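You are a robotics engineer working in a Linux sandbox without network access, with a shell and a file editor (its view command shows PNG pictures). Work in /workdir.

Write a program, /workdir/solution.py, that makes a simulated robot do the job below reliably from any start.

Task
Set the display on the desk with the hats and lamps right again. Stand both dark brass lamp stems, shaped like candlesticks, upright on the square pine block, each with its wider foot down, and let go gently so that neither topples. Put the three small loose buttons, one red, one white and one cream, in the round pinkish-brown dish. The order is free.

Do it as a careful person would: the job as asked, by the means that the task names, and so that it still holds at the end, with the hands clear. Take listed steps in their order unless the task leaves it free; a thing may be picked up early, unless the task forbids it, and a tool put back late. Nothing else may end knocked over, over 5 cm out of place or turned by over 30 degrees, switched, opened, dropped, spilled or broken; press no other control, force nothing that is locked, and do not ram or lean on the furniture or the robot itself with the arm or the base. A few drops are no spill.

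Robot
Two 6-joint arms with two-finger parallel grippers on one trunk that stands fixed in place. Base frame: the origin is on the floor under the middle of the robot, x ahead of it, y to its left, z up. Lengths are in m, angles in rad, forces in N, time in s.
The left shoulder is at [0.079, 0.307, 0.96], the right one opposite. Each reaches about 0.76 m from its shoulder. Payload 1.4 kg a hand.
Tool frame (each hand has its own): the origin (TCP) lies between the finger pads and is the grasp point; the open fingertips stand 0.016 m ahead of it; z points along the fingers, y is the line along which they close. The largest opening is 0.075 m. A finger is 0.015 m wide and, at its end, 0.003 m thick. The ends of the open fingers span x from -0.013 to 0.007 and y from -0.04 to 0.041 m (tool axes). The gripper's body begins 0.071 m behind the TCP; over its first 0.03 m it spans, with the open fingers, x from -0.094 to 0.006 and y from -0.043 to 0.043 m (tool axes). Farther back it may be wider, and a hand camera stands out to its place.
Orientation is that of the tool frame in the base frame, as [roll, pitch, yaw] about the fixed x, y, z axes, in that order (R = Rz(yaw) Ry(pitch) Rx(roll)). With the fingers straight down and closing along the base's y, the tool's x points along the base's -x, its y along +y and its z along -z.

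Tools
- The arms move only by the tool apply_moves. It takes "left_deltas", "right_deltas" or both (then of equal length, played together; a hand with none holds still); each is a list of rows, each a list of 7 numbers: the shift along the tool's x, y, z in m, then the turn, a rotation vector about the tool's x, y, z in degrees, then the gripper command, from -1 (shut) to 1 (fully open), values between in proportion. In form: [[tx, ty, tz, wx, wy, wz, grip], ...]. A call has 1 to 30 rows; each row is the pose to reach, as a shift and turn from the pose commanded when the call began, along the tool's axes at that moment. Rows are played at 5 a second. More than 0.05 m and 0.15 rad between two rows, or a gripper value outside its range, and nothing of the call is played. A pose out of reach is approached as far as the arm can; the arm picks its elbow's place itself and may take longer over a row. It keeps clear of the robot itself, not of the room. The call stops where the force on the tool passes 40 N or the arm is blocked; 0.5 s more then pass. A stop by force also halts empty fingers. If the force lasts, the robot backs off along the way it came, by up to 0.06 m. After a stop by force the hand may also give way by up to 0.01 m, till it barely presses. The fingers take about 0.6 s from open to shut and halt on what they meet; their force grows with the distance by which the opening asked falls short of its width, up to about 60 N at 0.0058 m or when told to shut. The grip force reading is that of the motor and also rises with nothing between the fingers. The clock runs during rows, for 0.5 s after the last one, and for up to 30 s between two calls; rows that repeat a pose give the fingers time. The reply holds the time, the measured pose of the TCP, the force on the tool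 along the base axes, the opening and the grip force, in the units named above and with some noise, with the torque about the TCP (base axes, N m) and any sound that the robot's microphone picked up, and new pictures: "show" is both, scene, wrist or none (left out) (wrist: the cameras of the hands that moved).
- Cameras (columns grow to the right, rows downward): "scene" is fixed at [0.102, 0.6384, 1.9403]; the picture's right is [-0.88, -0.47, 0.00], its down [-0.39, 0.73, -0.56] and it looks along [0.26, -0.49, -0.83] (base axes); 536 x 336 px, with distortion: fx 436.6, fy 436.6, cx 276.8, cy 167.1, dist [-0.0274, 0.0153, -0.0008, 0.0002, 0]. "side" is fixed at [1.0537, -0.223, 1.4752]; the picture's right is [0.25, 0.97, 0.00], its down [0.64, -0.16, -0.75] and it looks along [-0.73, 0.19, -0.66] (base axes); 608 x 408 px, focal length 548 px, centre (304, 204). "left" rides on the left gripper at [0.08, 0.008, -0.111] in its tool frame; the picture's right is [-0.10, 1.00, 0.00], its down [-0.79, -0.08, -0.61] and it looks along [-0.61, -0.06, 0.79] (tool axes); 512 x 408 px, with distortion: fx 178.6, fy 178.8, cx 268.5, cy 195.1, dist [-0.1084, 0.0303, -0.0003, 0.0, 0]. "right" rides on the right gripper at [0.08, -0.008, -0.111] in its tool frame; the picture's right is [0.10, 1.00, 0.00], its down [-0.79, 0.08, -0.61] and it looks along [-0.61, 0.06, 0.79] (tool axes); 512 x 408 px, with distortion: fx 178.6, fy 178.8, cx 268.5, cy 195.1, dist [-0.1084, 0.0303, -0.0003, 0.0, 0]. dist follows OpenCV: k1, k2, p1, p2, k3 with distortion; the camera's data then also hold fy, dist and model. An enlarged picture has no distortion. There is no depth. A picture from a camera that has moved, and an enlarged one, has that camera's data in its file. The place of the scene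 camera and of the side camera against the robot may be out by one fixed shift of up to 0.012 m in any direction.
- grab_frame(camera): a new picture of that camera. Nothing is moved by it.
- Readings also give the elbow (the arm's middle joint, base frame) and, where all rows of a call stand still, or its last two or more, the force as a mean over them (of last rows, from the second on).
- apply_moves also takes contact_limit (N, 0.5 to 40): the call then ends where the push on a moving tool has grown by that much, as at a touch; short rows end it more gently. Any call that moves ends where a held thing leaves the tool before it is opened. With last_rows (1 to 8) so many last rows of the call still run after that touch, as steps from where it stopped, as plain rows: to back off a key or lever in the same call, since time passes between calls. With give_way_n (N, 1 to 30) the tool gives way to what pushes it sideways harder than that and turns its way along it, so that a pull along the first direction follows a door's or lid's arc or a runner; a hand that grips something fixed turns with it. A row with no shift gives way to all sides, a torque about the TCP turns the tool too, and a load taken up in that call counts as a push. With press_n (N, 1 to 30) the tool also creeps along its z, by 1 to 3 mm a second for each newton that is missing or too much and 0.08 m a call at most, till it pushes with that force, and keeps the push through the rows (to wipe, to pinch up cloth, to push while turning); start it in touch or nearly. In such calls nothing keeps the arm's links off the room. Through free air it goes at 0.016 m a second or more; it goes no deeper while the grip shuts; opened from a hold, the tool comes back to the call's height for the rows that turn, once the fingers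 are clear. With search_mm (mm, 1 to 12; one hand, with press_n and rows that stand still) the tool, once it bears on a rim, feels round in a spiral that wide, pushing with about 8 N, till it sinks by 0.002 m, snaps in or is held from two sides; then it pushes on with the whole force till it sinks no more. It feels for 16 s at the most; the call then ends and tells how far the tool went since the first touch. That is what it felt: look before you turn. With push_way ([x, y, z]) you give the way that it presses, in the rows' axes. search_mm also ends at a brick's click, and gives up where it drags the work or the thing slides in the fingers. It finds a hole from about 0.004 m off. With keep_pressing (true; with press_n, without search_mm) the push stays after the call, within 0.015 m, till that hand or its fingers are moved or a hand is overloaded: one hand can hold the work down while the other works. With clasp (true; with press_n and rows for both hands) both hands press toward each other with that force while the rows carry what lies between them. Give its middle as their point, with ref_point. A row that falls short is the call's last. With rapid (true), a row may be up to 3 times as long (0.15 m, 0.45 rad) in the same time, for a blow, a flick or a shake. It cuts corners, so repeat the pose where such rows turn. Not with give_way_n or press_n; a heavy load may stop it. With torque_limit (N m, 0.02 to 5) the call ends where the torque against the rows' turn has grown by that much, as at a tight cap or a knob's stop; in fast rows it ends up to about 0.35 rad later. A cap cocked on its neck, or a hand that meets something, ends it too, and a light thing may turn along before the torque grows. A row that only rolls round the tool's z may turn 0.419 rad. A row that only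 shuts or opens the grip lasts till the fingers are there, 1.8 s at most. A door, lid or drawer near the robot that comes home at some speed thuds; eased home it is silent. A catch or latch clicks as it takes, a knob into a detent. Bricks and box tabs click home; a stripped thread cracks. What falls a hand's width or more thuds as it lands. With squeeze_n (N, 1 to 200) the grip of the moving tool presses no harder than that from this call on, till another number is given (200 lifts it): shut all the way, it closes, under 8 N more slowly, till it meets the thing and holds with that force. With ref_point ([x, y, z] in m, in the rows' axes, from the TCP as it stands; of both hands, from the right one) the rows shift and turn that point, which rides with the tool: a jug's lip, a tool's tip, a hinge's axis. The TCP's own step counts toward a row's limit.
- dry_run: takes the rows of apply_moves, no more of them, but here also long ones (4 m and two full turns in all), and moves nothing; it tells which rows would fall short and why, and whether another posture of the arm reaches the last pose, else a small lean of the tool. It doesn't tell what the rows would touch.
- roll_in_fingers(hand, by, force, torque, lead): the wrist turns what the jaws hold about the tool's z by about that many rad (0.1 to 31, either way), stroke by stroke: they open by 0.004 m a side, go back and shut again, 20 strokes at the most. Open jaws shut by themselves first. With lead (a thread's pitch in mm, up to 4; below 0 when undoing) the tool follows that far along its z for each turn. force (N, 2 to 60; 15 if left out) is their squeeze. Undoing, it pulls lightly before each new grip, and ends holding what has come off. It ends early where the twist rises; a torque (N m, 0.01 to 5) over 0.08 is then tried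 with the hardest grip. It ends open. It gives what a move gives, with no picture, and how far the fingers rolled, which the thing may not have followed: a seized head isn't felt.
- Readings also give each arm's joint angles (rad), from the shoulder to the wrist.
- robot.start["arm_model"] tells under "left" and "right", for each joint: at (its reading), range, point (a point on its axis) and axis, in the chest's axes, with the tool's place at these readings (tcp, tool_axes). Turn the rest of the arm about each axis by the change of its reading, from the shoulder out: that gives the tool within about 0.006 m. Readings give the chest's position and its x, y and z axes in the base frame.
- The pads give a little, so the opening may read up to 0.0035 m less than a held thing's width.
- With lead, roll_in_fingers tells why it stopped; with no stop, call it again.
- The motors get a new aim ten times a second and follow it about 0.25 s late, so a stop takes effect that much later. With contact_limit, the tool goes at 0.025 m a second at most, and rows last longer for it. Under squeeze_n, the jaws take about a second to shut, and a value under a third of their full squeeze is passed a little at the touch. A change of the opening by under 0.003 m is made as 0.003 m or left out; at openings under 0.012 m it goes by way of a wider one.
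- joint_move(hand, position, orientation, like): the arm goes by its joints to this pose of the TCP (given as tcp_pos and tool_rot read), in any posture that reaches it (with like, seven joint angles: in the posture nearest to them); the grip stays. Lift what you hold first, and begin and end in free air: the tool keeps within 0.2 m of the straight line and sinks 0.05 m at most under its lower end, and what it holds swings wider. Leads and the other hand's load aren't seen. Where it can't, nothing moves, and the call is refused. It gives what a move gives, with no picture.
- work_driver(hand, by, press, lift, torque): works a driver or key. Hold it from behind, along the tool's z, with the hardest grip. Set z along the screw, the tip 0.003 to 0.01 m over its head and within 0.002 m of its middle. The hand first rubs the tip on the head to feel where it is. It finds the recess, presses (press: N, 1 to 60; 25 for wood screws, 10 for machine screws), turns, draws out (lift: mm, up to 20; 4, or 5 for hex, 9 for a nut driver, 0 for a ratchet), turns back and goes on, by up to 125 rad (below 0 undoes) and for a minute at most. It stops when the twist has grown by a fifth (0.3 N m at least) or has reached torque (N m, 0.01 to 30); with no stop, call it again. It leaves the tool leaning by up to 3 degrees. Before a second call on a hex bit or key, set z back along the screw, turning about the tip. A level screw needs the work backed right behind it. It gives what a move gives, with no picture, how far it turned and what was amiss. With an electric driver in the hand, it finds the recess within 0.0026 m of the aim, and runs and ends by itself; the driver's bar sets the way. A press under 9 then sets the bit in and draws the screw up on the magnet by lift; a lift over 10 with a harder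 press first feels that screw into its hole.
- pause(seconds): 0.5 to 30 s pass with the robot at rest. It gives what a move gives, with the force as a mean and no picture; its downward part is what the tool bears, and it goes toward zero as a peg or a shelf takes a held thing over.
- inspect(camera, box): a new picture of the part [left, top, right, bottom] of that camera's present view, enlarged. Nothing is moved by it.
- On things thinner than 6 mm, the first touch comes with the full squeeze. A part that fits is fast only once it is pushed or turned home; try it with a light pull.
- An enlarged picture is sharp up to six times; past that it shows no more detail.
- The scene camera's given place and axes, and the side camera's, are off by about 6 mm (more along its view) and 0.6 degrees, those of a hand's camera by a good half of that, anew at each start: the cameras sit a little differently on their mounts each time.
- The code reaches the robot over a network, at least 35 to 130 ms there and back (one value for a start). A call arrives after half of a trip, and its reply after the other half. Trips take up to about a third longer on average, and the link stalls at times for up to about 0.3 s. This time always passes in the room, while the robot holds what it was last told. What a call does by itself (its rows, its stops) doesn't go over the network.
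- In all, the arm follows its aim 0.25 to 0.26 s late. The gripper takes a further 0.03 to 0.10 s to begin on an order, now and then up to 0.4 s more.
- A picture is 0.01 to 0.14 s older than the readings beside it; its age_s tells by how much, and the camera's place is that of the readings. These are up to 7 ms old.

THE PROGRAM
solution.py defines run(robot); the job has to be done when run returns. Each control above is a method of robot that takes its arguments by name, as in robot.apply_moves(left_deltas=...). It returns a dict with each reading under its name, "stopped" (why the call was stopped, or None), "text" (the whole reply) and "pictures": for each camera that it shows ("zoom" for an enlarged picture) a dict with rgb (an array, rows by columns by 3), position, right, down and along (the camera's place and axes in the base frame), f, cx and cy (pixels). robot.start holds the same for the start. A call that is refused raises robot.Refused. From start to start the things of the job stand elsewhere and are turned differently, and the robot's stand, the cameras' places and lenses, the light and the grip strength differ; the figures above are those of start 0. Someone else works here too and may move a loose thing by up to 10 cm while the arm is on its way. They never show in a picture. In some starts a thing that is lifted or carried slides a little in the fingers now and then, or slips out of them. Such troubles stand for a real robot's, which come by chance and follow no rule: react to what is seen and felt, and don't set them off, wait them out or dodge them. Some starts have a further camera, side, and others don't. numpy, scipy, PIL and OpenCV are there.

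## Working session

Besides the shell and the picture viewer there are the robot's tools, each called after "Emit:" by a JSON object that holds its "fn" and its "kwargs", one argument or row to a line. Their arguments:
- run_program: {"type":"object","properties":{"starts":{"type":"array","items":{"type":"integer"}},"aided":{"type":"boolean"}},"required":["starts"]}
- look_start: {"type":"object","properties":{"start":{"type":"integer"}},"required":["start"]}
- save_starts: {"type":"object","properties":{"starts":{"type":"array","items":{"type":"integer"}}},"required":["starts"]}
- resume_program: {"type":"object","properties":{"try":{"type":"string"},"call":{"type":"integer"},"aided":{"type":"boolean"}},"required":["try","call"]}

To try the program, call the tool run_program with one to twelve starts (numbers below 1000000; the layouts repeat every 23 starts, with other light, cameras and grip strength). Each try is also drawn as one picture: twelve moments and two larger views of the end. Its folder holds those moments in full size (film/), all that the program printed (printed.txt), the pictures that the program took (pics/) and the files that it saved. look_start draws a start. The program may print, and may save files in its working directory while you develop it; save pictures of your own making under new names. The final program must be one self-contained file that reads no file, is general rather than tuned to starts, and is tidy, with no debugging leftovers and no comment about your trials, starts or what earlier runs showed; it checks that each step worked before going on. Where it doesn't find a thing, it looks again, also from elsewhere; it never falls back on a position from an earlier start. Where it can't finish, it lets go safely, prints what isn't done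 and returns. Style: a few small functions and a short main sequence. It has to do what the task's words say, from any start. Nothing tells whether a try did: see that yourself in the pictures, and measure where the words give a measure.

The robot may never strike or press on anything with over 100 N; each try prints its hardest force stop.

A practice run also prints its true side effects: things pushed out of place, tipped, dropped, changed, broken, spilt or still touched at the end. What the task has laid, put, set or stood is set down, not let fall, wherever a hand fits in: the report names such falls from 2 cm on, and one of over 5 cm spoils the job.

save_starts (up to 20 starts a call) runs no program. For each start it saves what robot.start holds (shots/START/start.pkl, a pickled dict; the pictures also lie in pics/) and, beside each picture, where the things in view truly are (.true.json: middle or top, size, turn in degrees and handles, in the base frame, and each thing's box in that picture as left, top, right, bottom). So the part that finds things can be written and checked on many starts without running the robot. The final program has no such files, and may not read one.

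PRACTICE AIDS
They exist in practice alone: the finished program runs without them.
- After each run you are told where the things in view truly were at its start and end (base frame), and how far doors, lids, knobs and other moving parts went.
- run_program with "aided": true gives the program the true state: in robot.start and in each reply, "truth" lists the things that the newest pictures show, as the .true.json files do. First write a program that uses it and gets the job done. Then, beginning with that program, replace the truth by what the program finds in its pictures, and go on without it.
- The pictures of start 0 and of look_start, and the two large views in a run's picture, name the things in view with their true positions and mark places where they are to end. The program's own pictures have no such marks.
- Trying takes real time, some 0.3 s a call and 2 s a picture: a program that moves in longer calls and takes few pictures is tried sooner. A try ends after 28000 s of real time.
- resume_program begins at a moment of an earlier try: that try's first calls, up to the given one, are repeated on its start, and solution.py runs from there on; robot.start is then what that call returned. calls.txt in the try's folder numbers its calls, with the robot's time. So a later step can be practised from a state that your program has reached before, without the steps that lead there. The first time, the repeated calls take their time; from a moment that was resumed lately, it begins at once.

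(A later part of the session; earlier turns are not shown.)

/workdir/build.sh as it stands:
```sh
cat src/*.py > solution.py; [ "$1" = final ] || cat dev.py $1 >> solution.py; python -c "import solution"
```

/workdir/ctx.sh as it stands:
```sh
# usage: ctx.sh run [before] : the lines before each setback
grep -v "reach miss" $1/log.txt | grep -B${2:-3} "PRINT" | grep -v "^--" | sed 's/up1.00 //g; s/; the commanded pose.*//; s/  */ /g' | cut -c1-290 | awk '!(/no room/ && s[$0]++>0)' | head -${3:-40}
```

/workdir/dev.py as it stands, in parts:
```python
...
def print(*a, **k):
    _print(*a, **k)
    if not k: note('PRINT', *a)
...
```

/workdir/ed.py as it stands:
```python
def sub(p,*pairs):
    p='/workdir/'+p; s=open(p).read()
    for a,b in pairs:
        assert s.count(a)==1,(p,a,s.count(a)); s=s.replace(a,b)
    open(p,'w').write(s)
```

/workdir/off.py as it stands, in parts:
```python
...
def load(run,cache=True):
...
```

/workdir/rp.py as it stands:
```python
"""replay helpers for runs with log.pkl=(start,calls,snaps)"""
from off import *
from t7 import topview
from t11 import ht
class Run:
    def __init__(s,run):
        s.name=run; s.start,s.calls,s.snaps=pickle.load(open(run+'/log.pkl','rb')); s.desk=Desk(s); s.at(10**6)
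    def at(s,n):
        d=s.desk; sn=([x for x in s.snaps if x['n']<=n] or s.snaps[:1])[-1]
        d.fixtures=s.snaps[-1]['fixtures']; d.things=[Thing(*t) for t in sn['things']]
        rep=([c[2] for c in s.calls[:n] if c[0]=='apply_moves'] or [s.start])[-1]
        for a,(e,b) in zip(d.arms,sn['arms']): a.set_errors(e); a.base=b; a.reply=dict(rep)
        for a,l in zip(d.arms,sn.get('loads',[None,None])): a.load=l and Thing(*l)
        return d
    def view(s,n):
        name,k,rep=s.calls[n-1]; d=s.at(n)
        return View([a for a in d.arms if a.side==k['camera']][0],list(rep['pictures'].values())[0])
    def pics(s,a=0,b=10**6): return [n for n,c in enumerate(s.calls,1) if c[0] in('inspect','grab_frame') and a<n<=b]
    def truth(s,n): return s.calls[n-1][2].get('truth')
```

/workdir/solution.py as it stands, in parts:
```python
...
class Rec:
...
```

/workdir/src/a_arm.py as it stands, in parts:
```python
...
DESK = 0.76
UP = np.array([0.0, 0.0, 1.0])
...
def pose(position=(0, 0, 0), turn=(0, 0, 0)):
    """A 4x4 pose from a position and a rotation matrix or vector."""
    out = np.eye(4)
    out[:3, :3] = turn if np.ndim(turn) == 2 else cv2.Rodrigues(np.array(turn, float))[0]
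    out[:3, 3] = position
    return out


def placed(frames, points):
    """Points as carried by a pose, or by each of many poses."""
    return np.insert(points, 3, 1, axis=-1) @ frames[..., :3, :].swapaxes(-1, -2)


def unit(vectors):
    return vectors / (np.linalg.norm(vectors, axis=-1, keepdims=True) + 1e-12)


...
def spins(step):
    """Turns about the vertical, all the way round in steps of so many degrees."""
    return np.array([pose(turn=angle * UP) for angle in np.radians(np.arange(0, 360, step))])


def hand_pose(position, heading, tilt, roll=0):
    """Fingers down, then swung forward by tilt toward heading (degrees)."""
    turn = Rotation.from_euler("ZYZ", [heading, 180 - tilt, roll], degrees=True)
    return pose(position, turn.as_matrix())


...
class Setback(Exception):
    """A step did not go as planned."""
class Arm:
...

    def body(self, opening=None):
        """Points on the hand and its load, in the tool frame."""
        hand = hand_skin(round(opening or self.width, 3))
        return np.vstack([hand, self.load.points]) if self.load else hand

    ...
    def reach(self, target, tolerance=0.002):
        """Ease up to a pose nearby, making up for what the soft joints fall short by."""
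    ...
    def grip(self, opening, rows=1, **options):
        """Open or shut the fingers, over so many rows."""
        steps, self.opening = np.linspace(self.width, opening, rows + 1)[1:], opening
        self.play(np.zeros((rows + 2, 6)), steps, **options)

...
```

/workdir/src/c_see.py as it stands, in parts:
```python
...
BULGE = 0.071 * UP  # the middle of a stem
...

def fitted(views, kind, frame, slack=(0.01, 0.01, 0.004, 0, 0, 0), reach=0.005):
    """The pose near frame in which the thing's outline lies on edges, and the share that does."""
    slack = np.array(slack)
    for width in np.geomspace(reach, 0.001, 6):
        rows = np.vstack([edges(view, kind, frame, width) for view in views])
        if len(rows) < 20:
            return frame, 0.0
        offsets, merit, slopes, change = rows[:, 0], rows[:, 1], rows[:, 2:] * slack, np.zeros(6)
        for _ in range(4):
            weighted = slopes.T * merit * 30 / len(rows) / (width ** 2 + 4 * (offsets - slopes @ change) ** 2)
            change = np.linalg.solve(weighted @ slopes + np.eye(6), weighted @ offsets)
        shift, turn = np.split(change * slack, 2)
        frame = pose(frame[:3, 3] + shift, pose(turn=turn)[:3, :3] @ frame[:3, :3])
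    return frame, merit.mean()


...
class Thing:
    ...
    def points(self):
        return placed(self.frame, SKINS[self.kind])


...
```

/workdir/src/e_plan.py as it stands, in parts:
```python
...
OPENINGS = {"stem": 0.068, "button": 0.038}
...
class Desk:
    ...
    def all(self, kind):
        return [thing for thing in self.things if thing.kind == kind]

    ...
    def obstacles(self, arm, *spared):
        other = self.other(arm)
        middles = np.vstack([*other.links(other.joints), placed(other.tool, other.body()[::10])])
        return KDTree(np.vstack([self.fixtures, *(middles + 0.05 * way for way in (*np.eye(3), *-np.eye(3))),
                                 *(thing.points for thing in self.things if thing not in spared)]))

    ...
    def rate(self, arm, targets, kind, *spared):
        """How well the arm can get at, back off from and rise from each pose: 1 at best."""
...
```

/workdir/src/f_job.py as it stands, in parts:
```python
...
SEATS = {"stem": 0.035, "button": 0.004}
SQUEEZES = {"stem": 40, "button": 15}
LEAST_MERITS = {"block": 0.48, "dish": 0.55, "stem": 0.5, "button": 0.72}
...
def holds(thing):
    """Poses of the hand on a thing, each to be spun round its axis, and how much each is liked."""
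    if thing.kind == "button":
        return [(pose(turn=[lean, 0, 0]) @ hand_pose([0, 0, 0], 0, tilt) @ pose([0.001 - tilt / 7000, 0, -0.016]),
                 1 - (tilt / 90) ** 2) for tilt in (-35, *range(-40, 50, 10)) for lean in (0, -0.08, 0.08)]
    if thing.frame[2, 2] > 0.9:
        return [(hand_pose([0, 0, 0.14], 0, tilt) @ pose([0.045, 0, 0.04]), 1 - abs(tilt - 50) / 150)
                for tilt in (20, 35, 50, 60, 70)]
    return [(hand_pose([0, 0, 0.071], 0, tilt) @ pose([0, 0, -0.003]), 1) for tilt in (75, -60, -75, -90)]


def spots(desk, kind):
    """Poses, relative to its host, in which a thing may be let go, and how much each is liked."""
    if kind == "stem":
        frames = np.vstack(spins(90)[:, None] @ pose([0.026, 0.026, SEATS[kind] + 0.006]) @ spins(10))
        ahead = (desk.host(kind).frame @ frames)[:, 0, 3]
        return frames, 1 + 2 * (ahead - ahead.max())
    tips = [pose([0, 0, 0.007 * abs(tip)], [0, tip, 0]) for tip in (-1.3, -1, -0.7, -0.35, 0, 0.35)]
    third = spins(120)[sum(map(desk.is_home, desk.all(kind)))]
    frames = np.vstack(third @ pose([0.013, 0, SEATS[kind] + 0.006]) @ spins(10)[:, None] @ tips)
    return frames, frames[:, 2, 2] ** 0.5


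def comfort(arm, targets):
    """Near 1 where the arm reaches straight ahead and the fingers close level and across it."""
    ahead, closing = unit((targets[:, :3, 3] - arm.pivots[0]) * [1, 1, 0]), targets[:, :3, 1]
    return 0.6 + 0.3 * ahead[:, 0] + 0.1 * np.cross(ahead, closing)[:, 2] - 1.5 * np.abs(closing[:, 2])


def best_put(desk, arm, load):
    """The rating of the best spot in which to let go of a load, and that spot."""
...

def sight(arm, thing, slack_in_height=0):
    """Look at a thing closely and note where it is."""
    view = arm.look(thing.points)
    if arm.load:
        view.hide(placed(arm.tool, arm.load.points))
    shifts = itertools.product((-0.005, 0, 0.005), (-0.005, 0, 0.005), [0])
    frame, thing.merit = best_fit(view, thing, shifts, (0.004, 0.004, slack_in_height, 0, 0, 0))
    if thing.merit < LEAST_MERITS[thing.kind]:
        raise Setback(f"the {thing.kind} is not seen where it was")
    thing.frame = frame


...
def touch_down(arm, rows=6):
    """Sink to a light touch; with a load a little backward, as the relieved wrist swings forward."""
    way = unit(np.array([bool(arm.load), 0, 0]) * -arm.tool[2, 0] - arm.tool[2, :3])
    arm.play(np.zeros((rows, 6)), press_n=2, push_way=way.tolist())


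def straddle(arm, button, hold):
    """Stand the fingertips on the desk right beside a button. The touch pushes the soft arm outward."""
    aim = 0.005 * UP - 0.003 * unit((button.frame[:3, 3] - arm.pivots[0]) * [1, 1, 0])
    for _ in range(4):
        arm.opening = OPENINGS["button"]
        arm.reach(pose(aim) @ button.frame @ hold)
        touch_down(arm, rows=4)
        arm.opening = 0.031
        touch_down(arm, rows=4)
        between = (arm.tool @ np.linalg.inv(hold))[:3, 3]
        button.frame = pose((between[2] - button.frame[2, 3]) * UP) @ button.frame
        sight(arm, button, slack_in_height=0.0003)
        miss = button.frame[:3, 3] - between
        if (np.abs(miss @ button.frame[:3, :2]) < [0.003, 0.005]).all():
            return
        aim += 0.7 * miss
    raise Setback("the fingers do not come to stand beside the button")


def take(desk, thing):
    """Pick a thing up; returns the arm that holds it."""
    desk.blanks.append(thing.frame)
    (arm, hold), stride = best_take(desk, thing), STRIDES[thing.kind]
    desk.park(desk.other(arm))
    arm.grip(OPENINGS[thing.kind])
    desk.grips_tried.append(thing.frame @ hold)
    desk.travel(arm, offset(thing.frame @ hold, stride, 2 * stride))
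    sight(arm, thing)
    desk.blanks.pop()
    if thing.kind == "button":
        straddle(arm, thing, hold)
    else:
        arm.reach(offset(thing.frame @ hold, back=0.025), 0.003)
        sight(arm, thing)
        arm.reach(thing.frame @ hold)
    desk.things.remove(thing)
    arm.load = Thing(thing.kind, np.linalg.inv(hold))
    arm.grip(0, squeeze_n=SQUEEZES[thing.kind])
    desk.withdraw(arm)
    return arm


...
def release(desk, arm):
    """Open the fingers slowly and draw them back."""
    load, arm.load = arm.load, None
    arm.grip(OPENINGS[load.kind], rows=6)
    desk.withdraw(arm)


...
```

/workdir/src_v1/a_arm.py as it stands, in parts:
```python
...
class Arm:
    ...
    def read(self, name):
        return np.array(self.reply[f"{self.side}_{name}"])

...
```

```bash
cd /workdir; python - <<'E'
from ed import sub
s=open('src/f_job.py').read()
a=s.index('def straddle'); b=s.index('def take(')
s=s[:a]+'''def straddle(arm, button, hold):
    """Stand the fingertips on the desk right beside a button. The touch pushes the soft arm outward."""
    lead, above = 0.005 * UP - 0.0015 * arm.outward(button.frame), arm.tool
    for _ in range(4):
        arm.reach(pose(lead) @ button.frame @ hold)
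        touch_down(arm, rows=4)
        arm.opening = SNUG["button"]
        touch_down(arm, rows=4)
        between = (arm.tool @ np.linalg.inv(hold))[:3, 3]
        lead += [0.6, 0.6, 0] * (button.frame[:3, 3] - between)
        button.frame = pose((placed(arm.tool, arm.body())[:, 2].min() - button.frame[2, 3]) * UP) @ button.frame
        sight(arm, button)
        if (np.abs((button.frame[:3, 3] - between) @ button.frame[:3, :2]) < [0.0035, 0.005]).all():
            return
        arm.opening = OPENINGS["button"]
        arm.reach(above, 0.012)
    raise Setback("the fingers do not come to stand beside the button")


'''+s[b:]
open('src/f_job.py','w').write(s)
sub('src/f_job.py',
('def sight(arm, thing, slack_in_height=0):','def sight(arm, thing):'),('0.004, slack_in_height, 0','0.004, 0, 0'),
('unit((targets[:, :3, 3] - arm.pivots[0]) * [1, 1, 0]), targets','arm.outward(targets), targets'),
('arm.grip(OPENINGS[load.kind], rows=6)','arm.grip(SNUG[load.kind], rows=6)'),
('SQUEEZES = ','SNUG = {"stem": 0.068, "button": 0.031}\nSQUEEZES = '),
('pose([0.013, 0, SEATS','pose([0.012, 0, SEATS'),
('''[(hand_pose([0, 0, 0.071], 0, tilt) @ pose([0, 0, -0.003]), 1) for tilt in (75, -60, -75, -90)]''','''[(hand_pose(BULGE, 0, tilt) @ pose([0, 0, -0.003]), 1) for tilt in (75, 85, -50, -65, -78)]'''))
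sub('src/a_arm.py',
('''    def body(self''','''    def outward(self, frames):
        return unit((frames[..., :3, 3] - self.pivots[0]) * [1, 1, 0])

    def body(self'''))
E
sh build.sh; cat > t46.py <<'E'
"""how many randomly toppled stems can be taken and stood up"""
from rp import *
np.set_printoptions(precision=2); rng=np.random.default_rng(0)
for run in sys.argv[1:]:
    r=Run('runs/'+run); d=r.at(10**6); first=max(d.all('stem'),key=lambda t:t.frame[0,3]); d=r.at(r.snaps[0]['n']); stems=d.all('stem'); d.things=[t for t in d.things if t.kind!='stem']+[first]
    lie=pose([-0.02,0,0.0215],[0,1.607,0]); H=[h for h,_ in holds(Thing('stem',lie))]
    puts=np.array([[best_put(d,arm,Thing('stem',np.linalg.inv(h)))[0] for h in H] for arm in d.arms]); out=[]; tree=d.obstacles(d.arms[0])
    while len(out)<14:
        s=stems[rng.integers(2)].frame; u=rng.uniform(0,.7); p=(1-u)*s[:3,3]+u*first.frame[:3,3]; h=rng.uniform(-np.pi,np.pi)
        st=Thing('stem',pose([*p[:2],DESK],h*UP)@lie)
        if tree.query(st.points)[0].min()<.004 or st.points[:,0].mean()<.33: continue
        R=np.array([[(d.rate(arm,T:=st.frame@spins(5)@hd,'stem',st)*comfort(arm,T)).max() for hd in H] for arm in d.arms])*puts
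        out.append(f"{np.degrees(h):.0f}:{R.max():.2f}{'rl'[R.argmax()//5]}{R.argmax()%5}")
    print(run,*out,flush=True)
E
(OMP_NUM_THREADS=1 python t46.py 010_start{16,1,6,14} > o1.txt &  OMP_NUM_THREADS=1 python t46.py 010_start19 009_start{2,11,10} > o2.txt; wait); cat o1.txt o2.txt
```

```text
010_start16 113:0.23r0 129:0.68l2 61:0.14l4 42:0.08l1 54:0.21l4 140:0.58l3 44:0.00r0 120:0.30r1 136:0.68l2 109:0.66l2 155:0.43l3 79:0.23l3 46:0.17l1 125:0.63l2
010_start1 -34:0.46r1 116:0.57l2 131:0.07l2 137:0.08l2 -129:0.68r3 98:0.72l0 28:0.20l1 -154:0.69r3 133:0.66r0 111:0.51l2 121:0.51r0 -50:0.43r1 -9:0.00r0 156:0.11l3
010_start6 131:0.17l3 63:0.39l0 -121:0.31r2 27:0.04l1 -53:0.00r0 127:0.22l2 -64:0.00r0 100:0.67l0 136:0.66r0 -109:0.39r3 49:0.30l1 16:0.00r0 -24:0.00r0 101:0.67l0
010_start14 54:0.00r0 -136:0.00r0 40:0.00r0 -64:0.00r0 61:0.03l1 -114:0.00r0 45:0.00r0 90:0.24l0 -93:0.00r0 110:0.25l3 136:0.10l2 -44:0.00r0 127:0.39l2 -177:0.16l4
010_start19 113:0.39r1 129:0.66l2 -28:0.00r0 61:0.00r0 42:0.00r0 54:0.07l1 140:0.64l2 44:0.00r0 120:0.44l2 136:0.67l2 -59:0.00r0 -147:0.45r2 156:0.12l3 109:0.50l0
009_start2 79:0.52l0 93:0.25r0 -34:0.18r1 116:0.62l2 131:0.13l3 137:0.11l2 98:0.74l0 28:0.03l1 -154:0.61r2 133:0.64r0 111:0.56l2 121:0.49r0 -50:0.22r1 96:0.72l0
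009_start11 -9:0.00r0 156:0.50l2 113:0.49l2 32:0.00r0 131:0.50l2 144:0.39l2 63:0.00r0 -121:0.31r3 78:0.24l0 40:0.00r0 27:0.00r0 144:0.10l2 -154:0.74r3 52:0.06l1
009_start10 160:0.21r3 127:0.69l3 -12:0.00r0 31:0.00r0 140:0.11l3 100:0.51l0 28:0.00r0 45:0.00r0 70:0.32l1 84:0.42l0 170:0.22r3 -9:0.00r0 64:0.35l1 -109:0.00r4
```

Emit:
{"fn": "resume_program", "kwargs": {
  "try": "010_start16",
  "call": 98,
  "aided": true
}}

```text
start 16: the program ran to its end; ended at 197 s after 9 calls; force stops 0; side effects: dull stem2 tipped; tarnished brass stem was let fall 4 cm into its place; picture: runs/011_start16/film.png
truly, at the start (base frame, m): tarnished brass stem middle [0.629, 0.098, 0.832], turned -146.0 degrees; pine lamp plinth middle [0.456, -0.004, 0.777], turned -135.0 degrees; tarnished brass stem middle [0.429, -0.204, 0.832], turned -35.0 degrees; red button middle [0.513, -0.281, 0.762], turned 63.0 degrees; pin dish middle [0.49, -0.132, 0.772], turned -135.0 degrees; white button middle [0.514, -0.347, 0.762], turned 169.0 degrees; cream button middle [0.46, -0.265, 0.762], turned -35.0 degrees; needle book middle [0.368, -0.127, 0.767], turned -125.0 degrees; black felt cloche middle [0.679, -0.297, 0.835], turned -135.0 degrees; sketch pad middle [0.346, -0.643, 0.959], turned -127.0 degrees; candle bulb middle [0.653, -0.074, 1.107], turned -135.0 degrees; tapered stone lamp middle [0.653, -0.074, 0.912], turned -135.0 degrees
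truly, at the end (base frame, m): tarnished brass stem middle [0.492, -0.006, 0.867], turned -160.0 degrees; pine lamp plinth middle [0.456, -0.003, 0.777], turned -135.0 degrees; tarnished brass stem middle [0.438, -0.134, 0.798], turned -32.0 degrees; red button middle [0.513, -0.281, 0.762], turned 63.0 degrees; pin dish middle [0.488, -0.133, 0.778], turned -135.0 degrees; white button middle [0.514, -0.347, 0.762], turned 169.0 degrees; cream button middle [0.46, -0.265, 0.762], turned -35.0 degrees; needle book middle [0.362, -0.125, 0.767], turned -128.0 degrees; candle bulb middle [0.653, -0.074, 1.107], turned -135.0 degrees; tapered stone lamp middle [0.653, -0.074, 0.912], turned -135.0 degrees; black felt cloche middle [0.679, -0.297, 0.835], turned -135.0 degrees; yellow cloth roll middle [0.704, -0.513, 1.125], turned -135.0 degrees
truly, parts that move: desk drawer three slides from 0 (shut) to 287 (open) mm: 0 at the start, 0 to 0 on the way, 0 at the end
2, in run
    try: _run(Rec(robot))
         ~~~~^^^^^^^^^^^^
  File "solution.py", line 943, in run
    desk.explore()
    ~~~~~~~~~~~~^^
  File "solution.py", line 623, in explore
    views, self.things = self.survey(LOOKOUTS, -attempt), []
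                         ~~~~~~~~~~~^^^^^^^^^^^^^^^^^^^^
  File "solution.py", line 616, in survey
    views.append(arm.look(placed(arm.tool, [[0.13, -0.13, 0.2], [-0.16, 0.13, 0.2]])))
                 ~~~~~~~~^^^^^^^^^^^^^^^^^^^^^^^^^^^^^^^^^^^^^^^^^^^^^^^^^^^^^^^^^^^^
  File "solution.py", line 230, in look
    whole = View(self, self.robot.start["pictures"][self.side])
                       ~~~~~~~~~~~~~~~~~~~~~~~~~~~~^^^^^^^^^^^
KeyError: 'right'
```

```bash
cd /workdir; cat > resume.py <<'E'

# dev shim for resume_program: the first start's pictures and arm model, the present readings
import base64, zlib
_init = Rec.__init__
def _resumed(s, r):
    _init(s, r)
    s.start = {**r.start, **pickle.loads(zlib.decompress(base64.b64decode(_FIRST)))}
Rec.__init__ = _resumed
E
cat > mkresume.py <<'E'
import sys,pickle,base64,zlib,os
s=pickle.load(open(f'runs/{sys.argv[1]}/log.pkl','rb'))[0]
keep={k:s[k] for k in ('arm_model','chest position','chest axes')}; keep['pictures']={k:{**s['pictures'][k],'rgb':0*s['pictures'][k]['rgb']} for k in('left','right')}
open('cache/res.py','w').write(open('resume.py').read()+f"_FIRST={base64.b64encode(zlib.compress(pickle.dumps(keep)))!r}\n"); os.system('sh build.sh cache/res.py')
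E
python mkresume.py 010_start16
```

```text
(no output)
```

Emit:
{"fn": "resume_program", "kwargs": {
  "try": "010_start16",
  "call": 98,
  "aided": true
}}

```text
start 16: the program ran to its end; ended at 644 s after 221 calls; force stops 0; side effects: none; picture: runs/012_start16/film.png
truly, at the start (base frame, m): tarnished brass stem middle [0.629, 0.098, 0.832], turned -146.0 degrees; pine lamp plinth middle [0.456, -0.004, 0.777], turned -135.0 degrees; tarnished brass stem middle [0.429, -0.204, 0.832], turned -35.0 degrees; red button middle [0.513, -0.281, 0.762], turned 63.0 degrees; pin dish middle [0.49, -0.132, 0.772], turned -135.0 degrees; white button middle [0.514, -0.347, 0.762], turned 169.0 degrees; cream button middle [0.46, -0.265, 0.762], turned -35.0 degrees; needle book middle [0.368, -0.127, 0.767], turned -125.0 degrees; black felt cloche middle [0.679, -0.297, 0.835], turned -135.0 degrees; sketch pad middle [0.346, -0.643, 0.959], turned -127.0 degrees; candle bulb middle [0.653, -0.074, 1.107], turned -135.0 degrees; tapered stone lamp middle [0.653, -0.074, 0.912], turned -135.0 degrees
truly, at the end (base frame, m): tarnished brass stem middle [0.492, -0.006, 0.867], turned -160.0 degrees; pine lamp plinth middle [0.456, -0.003, 0.777], turned -135.0 degrees; tarnished brass stem middle [0.404, -0.003, 0.867], turned 7.0 degrees; red button middle [0.478, -0.122, 0.769], turned 125.0 degrees; pin dish middle [0.491, -0.132, 0.772], turned -134.0 degrees; white button middle [0.483, -0.148, 0.766], turned 67.0 degrees; cream button middle [0.497, -0.132, 0.766], turned -20.0 degrees; needle book middle [0.369, -0.12, 0.767], turned -128.0 degrees; sketch pad middle [0.346, -0.643, 0.959], turned -127.0 degrees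; black felt cloche middle [0.679, -0.297, 0.835], turned -135.0 degrees; candle bulb middle [0.653, -0.074, 1.107], turned -135.0 degrees; tapered stone lamp middle [0.653, -0.074, 0.912], turned -135.0 degrees
truly, parts that move: desk drawer three slides from 0 (shut) to 287 (open) mm: 0 at the start, 0 to 0 on the way, 0 at the end
Looking again: stopped in row 7 (right hand): the held thing left the tool; the commanded pose is now the measured one
```

```bash
cd /workdir; grep -v "reach miss" runs/012_start16/log.txt | sed 's/  */ /g; s/up1.00 //g' | grep -A32 -m1 "best_take" | cut -c1-120; sh ctx.sh runs/012_start16 4; sh build.sh
```

```text
 best_take stem right [ 425. -136.6 799.7] h52 t7.3 l3.6 rate 0.54 (3s)
56 303s take/grip r 3 [ 327.9 -275. 998.2] h-0 t-1.2 l2.9 w67.9 g0 [-3 0 -2] 
57 306s take/travel r 13 [ 418.5 -149.7 920.3] h51 t6.6 l4.0 w67.9 g0 [-2 -2 0] 
58 true brass stem [ 438. -134. 798.] tilt 77
59 308s take/reach r 7 [ 429.2 -139.7 855.6] h52 t8.0 l3.3 w67.9 g0 [1 0 2] 
60 310s take/reach r 3 [ 426.8 -136.5 835.6] h52 t7.6 l3.5 w67.9 g0 [ 0 -1 2] 
61 311s take/reach r 2 [ 424.9 -138.2 823.7] h52 t7.2 l3.7 w67.9 g0 [0 0 2] 
62 true brass stem [ 438. -134. 798.] tilt 77
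63 312s take/reach r 3 [ 425.7 -136.6 804.8] h52 t7.2 l3.8 w67.9 g0 [1 0 2] 
64 313s take/reach r 2 [ 426.2 -135.7 799.9] h52 t7.1 l3.8 w67.9 g0 [-2 0 2] 
65 315s take/grip r 3 [ 426.1 -135.5 799.5] h52 t7.2 l3.8 w34.8 g37 [0 0 1] 
66 318s take/withdraw r 7 [ 422.6 -137.9 837.1] h51 t5.9 l4.5 w0.0 g0 [-6 -3 -1] stopped in row 7 (right hand): the held
PRINT Looking again: stopped in row 7 (right hand): the held thing left the tool; the commanded pose is now the measured
67 322s release/grip r 8 [ 422.7 -138. 837.1] h51 t5.8 l4.4 w67.9 g0 [0 0 0] 
68 326s release/withdraw r 16 [ 420.9 -146.8 952.5] h51 t5.3 l4.7 w67.9 g0 [-3 -1 -2] 
 take_stock block [442. -3.8 760.7] m0.76; dish [ 479.1 -131.4 762.5] m0.65; stem [480.3 -6.8 793.5] m0.75; stem [ 388. 
 best_take stem right [ 420.3 -150.9 797.9] h57 t7.9 l-20.4 rate 0.76 (3s)
98 406s take/grip r 3 [ 329.3 -278.4 999.8] h0 t-0.5 l1.7 w67.9 g0 [-1 0 -1] 
99 410s take/travel r 17 [ 390.4 -142.4 916.6] h56 t8.9 l-19.6 w67.9 g0 [0 0 2] 
100 true brass stem [ 435. -148. 797.] tilt 78
101 412s take/reach r 7 [ 406. -142.6 849.1] h57 t7.8 l-20.1 w67.9 g0 [-2 0 2] 
102 414s take/reach r 3 [ 411.3 -145.1 829.9] h57 t7.7 l-20.4 w67.9 g0 [0 0 2] 
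103 414s take/reach r 2 [ 411.3 -147. 821. ] h57 t7.8 l-20.5 w67.9 g0 [-1 0 2] 
104 true brass stem [ 435. -148. 797.] tilt 78
105 416s take/reach r 3 [ 418.5 -151.4 803.2] h57 t7.5 l-20.7 w67.9 g0 [-2 1 2] 
106 417s take/reach r 2 [ 418.6 -151.6 798.8] h57 t7.1 l-20.3 w67.9 g0 [-5 -2 3] 
107 418s take/reach r 2 [ 419.7 -151.4 798.7] h57 t7.0 l-20.3 w67.9 g0 [-4 -2 4] 
108 419s take/reach r 2 [ 420.3 -150.8 798.8] h57 t7.0 l-20.2 w67.9 g0 [-5 -2 5] 
109 420s take/reach r 2 [ 428.2 -147.4 799.1] h56 t9.1 l-20.9 w67.9 g0 [-4 -2 3] 
110 422s take/grip r 3 [ 431.6 -144.5 794.5] h56 t10.3 l-20.8 w33.8 g36 [-1 -1 1] 
111 424s take/withdraw r 7 [ 426.4 -147.2 828.8] h57 t8.3 l-19.9 w33.8 g36 [ 0 0 -4] 
112 true brass stem [ 431. -153. 830.] tilt 79
 check_load [ 394.1 -208.4 811.3] up0.208 in hand [70.7 0. 9.2] (1s)
63 312s take/reach r 3 [ 425.7 -136.6 804.8] h52 t7.2 l3.8 w67.9 g0 [1 0 2] 
64 313s take/reach r 2 [ 426.2 -135.7 799.9] h52 t7.1 l3.8 w67.9 g0 [-2 0 2] 
65 315s take/grip r 3 [ 426.1 -135.5 799.5] h52 t7.2 l3.8 w34.8 g37 [0 0 1] 
66 318s take/withdraw r 7 [ 422.6 -137.9 837.1] h51 t5.9 l4.5 w0.0 g0 [-6 -3 -1] stopped in row 7 (right hand): the held thing left the tool
PRINT Looking again: stopped in row 7 (right hand): the held thing left the tool
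```

Emit:
{"fn": "run_program", "kwargs": {
  "starts": [1,4,5,7,13,17,20,21,22,19],
  "aided": true
}}

```text
start 1: the program ran to its end; ended at 545 s after 274 calls; force stops 0; side effects: none; picture: runs/013_start1/film.png
truly, at the start (base frame, m): tarnished brass stem middle [0.487, 0.121, 0.832], turned 134.0 degrees; pine lamp plinth middle [0.421, 0.032, 0.777], turned -135.0 degrees; tarnished brass stem middle [0.383, -0.181, 0.832], turned 127.0 degrees; red button middle [0.564, -0.161, 0.762], turned 81.0 degrees; pin dish middle [0.455, -0.097, 0.772], turned -135.0 degrees; white button middle [0.508, -0.199, 0.762], turned -26.0 degrees; cream button middle [0.486, -0.322, 0.762], turned -74.0 degrees; needle book middle [0.332, -0.092, 0.767], turned -125.0 degrees; sketch pad middle [0.311, -0.608, 0.959], turned -127.0 degrees; black felt cloche middle [0.643, -0.262, 0.835], turned -135.0 degrees; candle bulb middle [0.618, -0.038, 1.107], turned -135.0 degrees; tapered stone lamp middle [0.618, -0.038, 0.912], turned -135.0 degrees; bare shade frame middle [0.705, 0.238, 1.061], turned -135.0 degrees
truly, at the end (base frame, m): tarnished brass stem middle [0.465, 0.026, 0.867], turned 120.0 degrees; pine lamp plinth middle [0.421, 0.032, 0.777], turned -135.0 degrees; tarnished brass stem middle [0.389, 0.026, 0.867], turned -167.0 degrees; red button middle [0.445, -0.083, 0.766], turned 74.0 degrees; pin dish middle [0.454, -0.097, 0.772], turned -135.0 degrees; white button middle [0.468, -0.097, 0.766], turned -98.0 degrees; cream button middle [0.451, -0.108, 0.769], turned -176.0 degrees; needle book middle [0.332, -0.092, 0.767], turned -125.0 degrees; sketch pad middle [0.311, -0.608, 0.959], turned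 -127.0 degrees; black felt cloche middle [0.643, -0.262, 0.835], turned -135.0 degrees; candle bulb middle [0.618, -0.038, 1.107], turned -135.0 degrees; tapered stone lamp middle [0.618, -0.038, 0.912], turned -135.0 degrees; bare shade frame middle [0.705, 0.238, 1.061], turned -135.0 degrees
truly, parts that move: desk drawer three slides from 0 (shut) to 287 (open) mm: 0 at the start, 0 to 0 on the way, 0 at the end
Looking again: stopped in row 1 (right hand): the held thing left the tool; the commanded pose is now the measured one
Looking again: there is no room to take the button

start 4: the program ran to its end; ended at 490 s after 243 calls; force stops 0; side effects: none; picture: runs/013_start4/film.png
truly, at the start (base frame, m): tarnished brass stem middle [0.627, 0.127, 0.832], turned -94.0 degrees; pine lamp plinth middle [0.456, -0.004, 0.777], turned -135.0 degrees; tarnished brass stem middle [0.555, -0.209, 0.832], turned 164.0 degrees; red button middle [0.462, -0.286, 0.762], turned 8.0 degrees; pin dish middle [0.49, -0.132, 0.772], turned -135.0 degrees; white button middle [0.482, -0.246, 0.762], turned -46.0 degrees; cream button middle [0.427, -0.212, 0.762], turned 37.0 degrees; needle book middle [0.368, -0.127, 0.767], turned -125.0 degrees; sketch pad middle [0.346, -0.643, 0.959], turned -127.0 degrees; black felt cloche middle [0.679, -0.297, 0.835], turned -135.0 degrees; candle bulb middle [0.653, -0.074, 1.107], turned -135.0 degrees; tapered stone lamp middle [0.653, -0.074, 0.912], turned -135.0 degrees
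truly, at the end (base frame, m): tarnished brass stem middle [0.487, 0.001, 0.867], turned -114.0 degrees; pine lamp plinth middle [0.456, -0.004, 0.777], turned -135.0 degrees; tarnished brass stem middle [0.425, -0.003, 0.867], turned -165.0 degrees; red button middle [0.483, -0.145, 0.766], turned 17.0 degrees; pin dish middle [0.49, -0.13, 0.772], turned -132.0 degrees; white button middle [0.481, -0.121, 0.766], turned -30.0 degrees; cream button middle [0.502, -0.131, 0.766], turned 20.0 degrees; needle book middle [0.368, -0.127, 0.767], turned -125.0 degrees; sketch pad middle [0.346, -0.643, 0.959], turned -127.0 degrees; black felt cloche middle [0.679, -0.297, 0.835], turned -135.0 degrees; candle bulb middle [0.653, -0.074, 1.107], turned -135.0 degrees; tapered stone lamp middle [0.653, -0.074, 0.912], turned -135.0 degrees
truly, parts that move: desk drawer three slides from 0 (shut) to 287 (open) mm: 0 at the start, 0 to 0 on the way, 0 at the end; desk drawer two slides from 0 (shut) to 287 (open) mm: 0 at the start, 0 to 0 on the way, 0 at the end
Looking again: the button is not seen where it was

start 5: the program ran to its end; ended at 1150 s after 505 calls; force stops 0; side effects: dull stem1 tipped; dull stem1 on the floor; picture: runs/013_start5/film.png
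truly, at the start (base frame, m): tarnished brass stem middle [0.603, 0.09, 0.832], turned 133.0 degrees; pine lamp plinth middle [0.456, -0.003, 0.777], turned -135.0 degrees; tarnished brass stem middle [0.426, -0.254, 0.832], turned 37.0 degrees; red button middle [0.505, -0.269, 0.762], turned 24.0 degrees; pin dish middle [0.49, -0.132, 0.772], turned -135.0 degrees; white button middle [0.559, -0.193, 0.762], turned -168.0 degrees; cream button middle [0.46, -0.29, 0.762], turned -135.0 degrees; needle book middle [0.368, -0.127, 0.767], turned -125.0 degrees; candle bulb middle [0.653, -0.073, 1.107], turned -135.0 degrees; black felt cloche middle [0.679, -0.297, 0.835], turned -135.0 degrees; tapered stone lamp middle [0.653, -0.073, 0.912], turned -135.0 degrees; sketch pad middle [0.347, -0.643, 0.959], turned -127.0 degrees
truly, at the end (base frame, m): tarnished brass stem middle [0.462, 0.71, 0.017], turned -166.0 degrees; pine lamp plinth middle [0.456, -0.003, 0.777], turned -135.0 degrees; tarnished brass stem middle [0.497, -0.003, 0.867], turned 103.0 degrees; red button middle [0.481, -0.121, 0.769], turned 74.0 degrees; pin dish middle [0.49, -0.132, 0.772], turned -135.0 degrees; white button middle [0.478, -0.143, 0.769], turned -123.0 degrees; cream button middle [0.496, -0.136, 0.766], turned -163.0 degrees; needle book middle [0.368, -0.127, 0.767], turned -125.0 degrees; candle bulb middle [0.653, -0.073, 1.107], turned -135.0 degrees; black felt cloche middle [0.679, -0.297, 0.835], turned -135.0 degrees; tapered stone lamp middle [0.653, -0.073, 0.912], turned -135.0 degrees; sketch pad middle [0.347, -0.643, 0.959], turned -127.0 degrees
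truly, parts that move: desk drawer three slides from 0 (shut) to 287 (open) mm: 0 at the start, 0 to 0 on the way, 0 at the end; desk drawer two slides from 0 (shut) to 287 (open) mm: 0 at the start, 0 to 0 on the way, 0 at the end
Looking again: the left hand falls short
Looking again: the stem is not seen where it was
Looking again: the stem is not in the fingers
Looking again: there is no room to take the stem
Looking again: there is no room to take the stem
Looking again: the stem is not seen where it was
Looking again: the stem is not seen where it was
Looking again: there is no room to take the stem
Looking again: the stem is not seen where it was
Looking again: the stem is not seen where it was
Not done: only 1 of 2 stems are in place at the block

start 7: the program ran to its end; ended at 469 s after 238 calls; force stops 0; side effects: none; picture: runs/013_start7/film.png
truly, at the start (base frame, m): tarnished brass stem middle [0.514, 0.084, 0.832], turned -37.0 degrees; pine lamp plinth middle [0.456, -0.004, 0.777], turned -135.0 degrees; tarnished brass stem middle [0.423, -0.206, 0.832], turned -114.0 degrees; red button middle [0.512, -0.273, 0.762], turned -18.0 degrees; pin dish middle [0.544, -0.187, 0.772], turned 45.0 degrees; white button middle [0.528, -0.344, 0.762], turned 26.0 degrees; cream button middle [0.469, -0.289, 0.762], turned -52.0 degrees; needle book middle [0.368, -0.127, 0.767], turned -125.0 degrees; sketch pad middle [0.346, -0.643, 0.959], turned -127.0 degrees; black felt cloche middle [0.679, -0.297, 0.835], turned -135.0 degrees; candle bulb middle [0.653, -0.074, 1.107], turned -135.0 degrees; tapered stone lamp middle [0.653, -0.074, 0.912], turned -135.0 degrees
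truly, at the end (base frame, m): tarnished brass stem middle [0.495, -0.007, 0.867], turned -48.0 degrees; pine lamp plinth middle [0.456, -0.004, 0.777], turned -135.0 degrees; tarnished brass stem middle [0.426, -0.01, 0.867], turned -40.0 degrees; red button middle [0.547, -0.187, 0.766], turned 1.0 degrees; pin dish middle [0.542, -0.187, 0.772], turned 44.0 degrees; white button middle [0.533, -0.198, 0.769], turned -101.0 degrees; cream button middle [0.528, -0.176, 0.766], turned -52.0 degrees; needle book middle [0.368, -0.127, 0.767], turned -125.0 degrees; sketch pad middle [0.346, -0.643, 0.959], turned -127.0 degrees; black felt cloche middle [0.679, -0.297, 0.835], turned -135.0 degrees; candle bulb middle [0.653, -0.074, 1.107], turned -135.0 degrees; tapered stone lamp middle [0.653, -0.074, 0.912], turned -135.0 degrees
truly, parts that move: desk drawer three slides from 0 (shut) to 287 (open) mm: 0 at the start, 0 to 0 on the way, 0 at the end
Looking again: the left hand falls short
Looking again: there is no room to take the button

start 13: the program ran to its end; ended at 505 s after 242 calls; force stops 0; side effects: none; picture: runs/013_start13/film.png
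truly, at the start (base frame, m): tarnished brass stem middle [0.624, 0.188, 0.832], turned -19.0 degrees; pine lamp plinth middle [0.491, 0.032, 0.777], turned -135.0 degrees; tarnished brass stem middle [0.462, -0.171, 0.832], turned 113.0 degrees; red button middle [0.537, -0.283, 0.762], turned -118.0 degrees; pin dish middle [0.525, -0.097, 0.772], turned -135.0 degrees; white button middle [0.604, -0.161, 0.762], turned -56.0 degrees; cream button middle [0.509, -0.243, 0.762], turned -43.0 degrees; needle book middle [0.403, -0.092, 0.767], turned -125.0 degrees; sketch pad middle [0.382, -0.608, 0.959], turned -127.0 degrees; black felt cloche middle [0.714, -0.261, 0.835], turned -135.0 degrees; candle bulb middle [0.689, -0.038, 1.107], turned -135.0 degrees; tapered stone lamp middle [0.689, -0.038, 0.912], turned -135.0 degrees
truly, at the end (base frame, m): tarnished brass stem middle [0.46, 0.031, 0.867], turned -3.0 degrees; pine lamp plinth middle [0.491, 0.032, 0.777], turned -135.0 degrees; tarnished brass stem middle [0.533, 0.037, 0.867], turned 134.0 degrees; red button middle [0.519, -0.108, 0.766], turned 170.0 degrees; pin dish middle [0.525, -0.097, 0.772], turned -135.0 degrees; white button middle [0.539, -0.098, 0.766], turned -62.0 degrees; cream button middle [0.517, -0.086, 0.766], turned -111.0 degrees; needle book middle [0.403, -0.092, 0.767], turned -125.0 degrees; sketch pad middle [0.382, -0.608, 0.959], turned -127.0 degrees; black felt cloche middle [0.714, -0.261, 0.835], turned -135.0 degrees; candle bulb middle [0.689, -0.038, 1.107], turned -135.0 degrees; tapered stone lamp middle [0.689, -0.038, 0.912], turned -135.0 degrees
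truly, parts that move: desk drawer three slides from 0 (shut) to 287 (open) mm: 0 at the start, 0 to 0 on the way, 0 at the end; desk drawer two slides from 0 (shut) to 287 (open) mm: 0 at the start, 0 to 0 on the way, 0 at the end
Looking again: stopped in row 5 (right hand): the held thing left the tool; the commanded pose is now the measured one

start 17: the program ran to its end; ended at 953 s after 412 calls; force stops 0; side effects: none; picture: runs/013_start17/film.png
truly, at the start (base frame, m): tarnished brass stem middle [0.519, 0.106, 0.832], turned -175.0 degrees; pine lamp plinth middle [0.456, -0.004, 0.777], turned -135.0 degrees; tarnished brass stem middle [0.417, -0.236, 0.832], turned -65.0 degrees; red button middle [0.489, -0.24, 0.762], turned -65.0 degrees; pin dish middle [0.49, -0.132, 0.772], turned -135.0 degrees; white button middle [0.596, -0.193, 0.762], turned 7.0 degrees; cream button middle [0.54, -0.343, 0.762], turned 10.0 degrees; needle book middle [0.368, -0.127, 0.767], turned -125.0 degrees; sketch pad middle [0.346, -0.643, 0.959], turned -127.0 degrees; black felt cloche middle [0.679, -0.297, 0.835], turned -135.0 degrees; candle bulb middle [0.653, -0.074, 1.107], turned -135.0 degrees; tapered stone lamp middle [0.653, -0.074, 0.912], turned -135.0 degrees; yellow cloth roll middle [0.704, -0.513, 1.125], turned -135.0 degrees
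truly, at the end (base frame, m): tarnished brass stem middle [0.494, -0.004, 0.867], turned 173.0 degrees; pine lamp plinth middle [0.456, -0.004, 0.777], turned -135.0 degrees; tarnished brass stem middle [0.421, -0.004, 0.867], turned -4.0 degrees; red button middle [0.497, -0.134, 0.766], turned -40.0 degrees; pin dish middle [0.49, -0.132, 0.772], turned -135.0 degrees; white button middle [0.48, -0.127, 0.769], turned 28.0 degrees; cream button middle [0.484, -0.145, 0.771], turned -33.0 degrees; needle book middle [0.368, -0.127, 0.767], turned -125.0 degrees; sketch pad middle [0.346, -0.643, 0.959], turned -127.0 degrees; black felt cloche middle [0.683, -0.298, 0.835], turned -136.0 degrees; candle bulb middle [0.653, -0.074, 1.107], turned -135.0 degrees; tapered stone lamp middle [0.653, -0.074, 0.912], turned -135.0 degrees; yellow cloth roll middle [0.704, -0.513, 1.125], turned -135.0 degrees
truly, parts that move: desk drawer three slides from 0 (shut) to 287 (open) mm: 0 at the start, 0 to 0 on the way, 0 at the end
Looking again: stopped in row 7 (left hand): the held thing left the tool; the commanded pose is now the measured one
Looking again: the button is not seen where it was
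Looking again: the button is not seen where it was
Looking again: there is no room to take the button
Looking again: there is no room to take the button
Looking again: there is no room to take the button

start 20: the program ran to its end; ended at 452 s after 224 calls; force stops 0; side effects: none; picture: runs/013_start20/film.png
truly, at the start (base frame, m): tarnished brass stem middle [0.571, 0.139, 0.832], turned 134.0 degrees; pine lamp plinth middle [0.456, -0.003, 0.777], turned -135.0 degrees; tarnished brass stem middle [0.429, -0.242, 0.832], turned 83.0 degrees; red button middle [0.57, -0.167, 0.762], turned -172.0 degrees; pin dish middle [0.49, -0.132, 0.772], turned -135.0 degrees; white button middle [0.538, -0.353, 0.762], turned 166.0 degrees; cream button middle [0.502, -0.297, 0.762], turned -137.0 degrees; needle book middle [0.368, -0.127, 0.767], turned -125.0 degrees; candle bulb middle [0.653, -0.073, 1.107], turned -135.0 degrees; black felt cloche middle [0.679, -0.297, 0.835], turned -135.0 degrees; tapered stone lamp middle [0.653, -0.073, 0.912], turned -135.0 degrees; sketch pad middle [0.347, -0.643, 0.959], turned -127.0 degrees
truly, at the end (base frame, m): tarnished brass stem middle [0.487, 0.001, 0.867], turned 117.0 degrees; pine lamp plinth middle [0.456, -0.003, 0.777], turned -135.0 degrees; tarnished brass stem middle [0.425, 0.001, 0.867], turned 82.0 degrees; red button middle [0.495, -0.134, 0.766], turned 119.0 degrees; pin dish middle [0.487, -0.133, 0.772], turned -135.0 degrees; white button middle [0.477, -0.144, 0.769], turned 36.0 degrees; cream button middle [0.479, -0.121, 0.766], turned -69.0 degrees; needle book middle [0.368, -0.127, 0.767], turned -125.0 degrees; candle bulb middle [0.653,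 -0.073, 1.107], turned -135.0 degrees; black felt cloche middle [0.679, -0.297, 0.835], turned -135.0 degrees; tapered stone lamp middle [0.653, -0.073, 0.912], turned -135.0 degrees; sketch pad middle [0.347, -0.643, 0.959], turned -127.0 degrees
truly, parts that move: desk drawer three slides from 0 (shut) to 287 (open) mm: 0 at the start, 0 to 0 on the way, 0 at the end; desk drawer two slides from 0 (shut) to 287 (open) mm: 0 at the start, 0 to 0 on the way, 0 at the end
Looking again: the button is not seen where it was

start 21: the program ran to its end; ended at 413 s after 214 calls; force stops 0; side effects: none; picture: runs/013_start21/film.png
truly, at the start (base frame, m): tarnished brass stem middle [0.595, 0.151, 0.832], turned 92.0 degrees; pine lamp plinth middle [0.514, 0.056, 0.777], turned 54.0 degrees; tarnished brass stem middle [0.416, -0.245, 0.832], turned -127.0 degrees; red button middle [0.544, -0.239, 0.762], turned 170.0 degrees; pin dish middle [0.49, -0.132, 0.772], turned -135.0 degrees; white button middle [0.58, -0.212, 0.762], turned -153.0 degrees; cream button middle [0.472, -0.272, 0.762], turned 17.0 degrees; needle book middle [0.368, -0.127, 0.767], turned -125.0 degrees; candle bulb middle [0.653, -0.074, 1.107], turned -135.0 degrees; tapered stone lamp middle [0.653, -0.074, 0.912], turned -135.0 degrees; black felt cloche middle [0.679, -0.297, 0.835], turned -135.0 degrees; sketch pad middle [0.346, -0.643, 0.959], turned -127.0 degrees
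truly, at the end (base frame, m): tarnished brass stem middle [0.56, 0.054, 0.867], turned 81.0 degrees; pine lamp plinth middle [0.514, 0.056, 0.777], turned 54.0 degrees; tarnished brass stem middle [0.487, 0.058, 0.867], turned -98.0 degrees; red button middle [0.481, -0.125, 0.766], turned -151.0 degrees; pin dish middle [0.49, -0.132, 0.772], turned -135.0 degrees; white button middle [0.503, -0.132, 0.766], turned -101.0 degrees; cream button middle [0.487, -0.146, 0.766], turned 25.0 degrees; needle book middle [0.368, -0.127, 0.767], turned -125.0 degrees; candle bulb middle [0.653, -0.074, 1.107], turned -135.0 degrees; tapered stone lamp middle [0.653, -0.074, 0.912], turned -135.0 degrees; black felt cloche middle [0.679, -0.297, 0.835], turned -135.0 degrees; sketch pad middle [0.346, -0.643, 0.959], turned -127.0 degrees
truly, parts that move: desk drawer three slides from 0 (shut) to 287 (open) mm: 0 at the start, 0 to 0 on the way, 0 at the end; desk drawer two slides from 0 (shut) to 287 (open) mm: 0 at the start, 0 to 0 on the way, 0 at the end
Looking again: there is no room to take the stem

start 22: the program ran to its end; ended at 545 s after 257 calls; force stops 0; side effects: none; picture: runs/013_start22/film.png
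truly, at the start (base frame, m): tarnished brass stem middle [0.563, 0.19, 0.832], turned 122.0 degrees; pine lamp plinth middle [0.456, 0.067, 0.777], turned -135.0 degrees; tarnished brass stem middle [0.443, -0.163, 0.832], turned 147.0 degrees; red button middle [0.52, -0.143, 0.762], turned -112.0 degrees; pin dish middle [0.49, -0.061, 0.772], turned -135.0 degrees; white button middle [0.465, -0.229, 0.762], turned -55.0 degrees; cream button middle [0.542, -0.27, 0.762], turned -153.0 degrees; needle book middle [0.368, -0.056, 0.767], turned -125.0 degrees; sketch pad middle [0.347, -0.573, 0.959], turned -127.0 degrees; candle bulb middle [0.653, -0.003, 1.107], turned -135.0 degrees; tapered stone lamp middle [0.653, -0.003, 0.912], turned -135.0 degrees; black felt cloche middle [0.679, -0.226, 0.835], turned -135.0 degrees
truly, at the end (base frame, m): tarnished brass stem middle [0.449, 0.108, 0.867], turned 44.0 degrees; pine lamp plinth middle [0.456, 0.067, 0.777], turned -135.0 degrees; tarnished brass stem middle [0.506, 0.065, 0.867], turned -148.0 degrees; red button middle [0.501, -0.063, 0.766], turned -5.0 degrees; pin dish middle [0.49, -0.061, 0.772], turned -135.0 degrees; white button middle [0.483, -0.05, 0.766], turned -21.0 degrees; cream button middle [0.484, -0.072, 0.769], turned 176.0 degrees; needle book middle [0.368, -0.056, 0.767], turned -125.0 degrees; sketch pad middle [0.347, -0.573, 0.959], turned -127.0 degrees; candle bulb middle [0.653, -0.003, 1.107], turned -135.0 degrees; black felt cloche middle [0.679, -0.226, 0.835], turned -135.0 degrees; tapered stone lamp middle [0.653, -0.003, 0.912], turned -135.0 degrees
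truly, parts that move: desk drawer three slides from 0 (shut) to 287 (open) mm: 0 at the start, 0 to 0 on the way, 0 at the end; desk drawer two slides from 0 (shut) to 287 (open) mm: 0 at the start, 0 to 0 on the way, 0 at the end
Looking again: the left hand falls short
Looking again: the stem is not in the fingers

start 19: the program ran to its end; ended at 847 s after 408 calls; force stops 0; side effects: none; picture: runs/013_start19/film.png
truly, at the start (base frame, m): tarnished brass stem middle [0.679, 0.211, 0.832], turned -154.0 degrees; pine lamp plinth middle [0.527, 0.067, 0.777], turned -135.0 degrees; tarnished brass stem middle [0.489, -0.132, 0.832], turned -131.0 degrees; red button middle [0.642, -0.095, 0.762], turned 65.0 degrees; pin dish middle [0.561, -0.061, 0.772], turned -135.0 degrees; white button middle [0.545, -0.163, 0.762], turned -34.0 degrees; cream button middle [0.568, -0.262, 0.762], turned 33.0 degrees; needle book middle [0.438, -0.056, 0.767], turned -125.0 degrees; sketch pad middle [0.417, -0.573, 0.959], turned -127.0 degrees
truly, at the end (base frame, m): tarnished brass stem middle [0.497, 0.063, 0.867], turned -155.0 degrees; pine lamp plinth middle [0.527, 0.067, 0.777], turned -135.0 degrees; tarnished brass stem middle [0.56, 0.067, 0.867], turned -117.0 degrees; red button middle [0.547, -0.074, 0.769], turned 114.0 degrees; pin dish middle [0.558, -0.061, 0.772], turned -132.0 degrees; white button middle [0.547, -0.054, 0.766], turned 25.0 degrees; cream button middle [0.569, -0.061, 0.766], turned -80.0 degrees; needle book middle [0.438, -0.056, 0.767], turned -125.0 degrees; sketch pad middle [0.417, -0.573, 0.959], turned -127.0 degrees
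truly, parts that move: desk drawer three slides from 0 (shut) to 287 (open) mm: 0 at the start, 0 to 0 on the way, 0 at the end; desk drawer two slides from 0 (shut) to 287 (open) mm: 0 at the start, 0 to 0 on the way, 0 at the end
Looking again: the left hand falls short
Looking again: stopped in row 7 (left hand): the held thing left the tool; the commanded pose is now the measured one
Looking again: the button is not seen where it was
Looking again: the button is not in the fingers
Looking again: the button is not in the fingers
```

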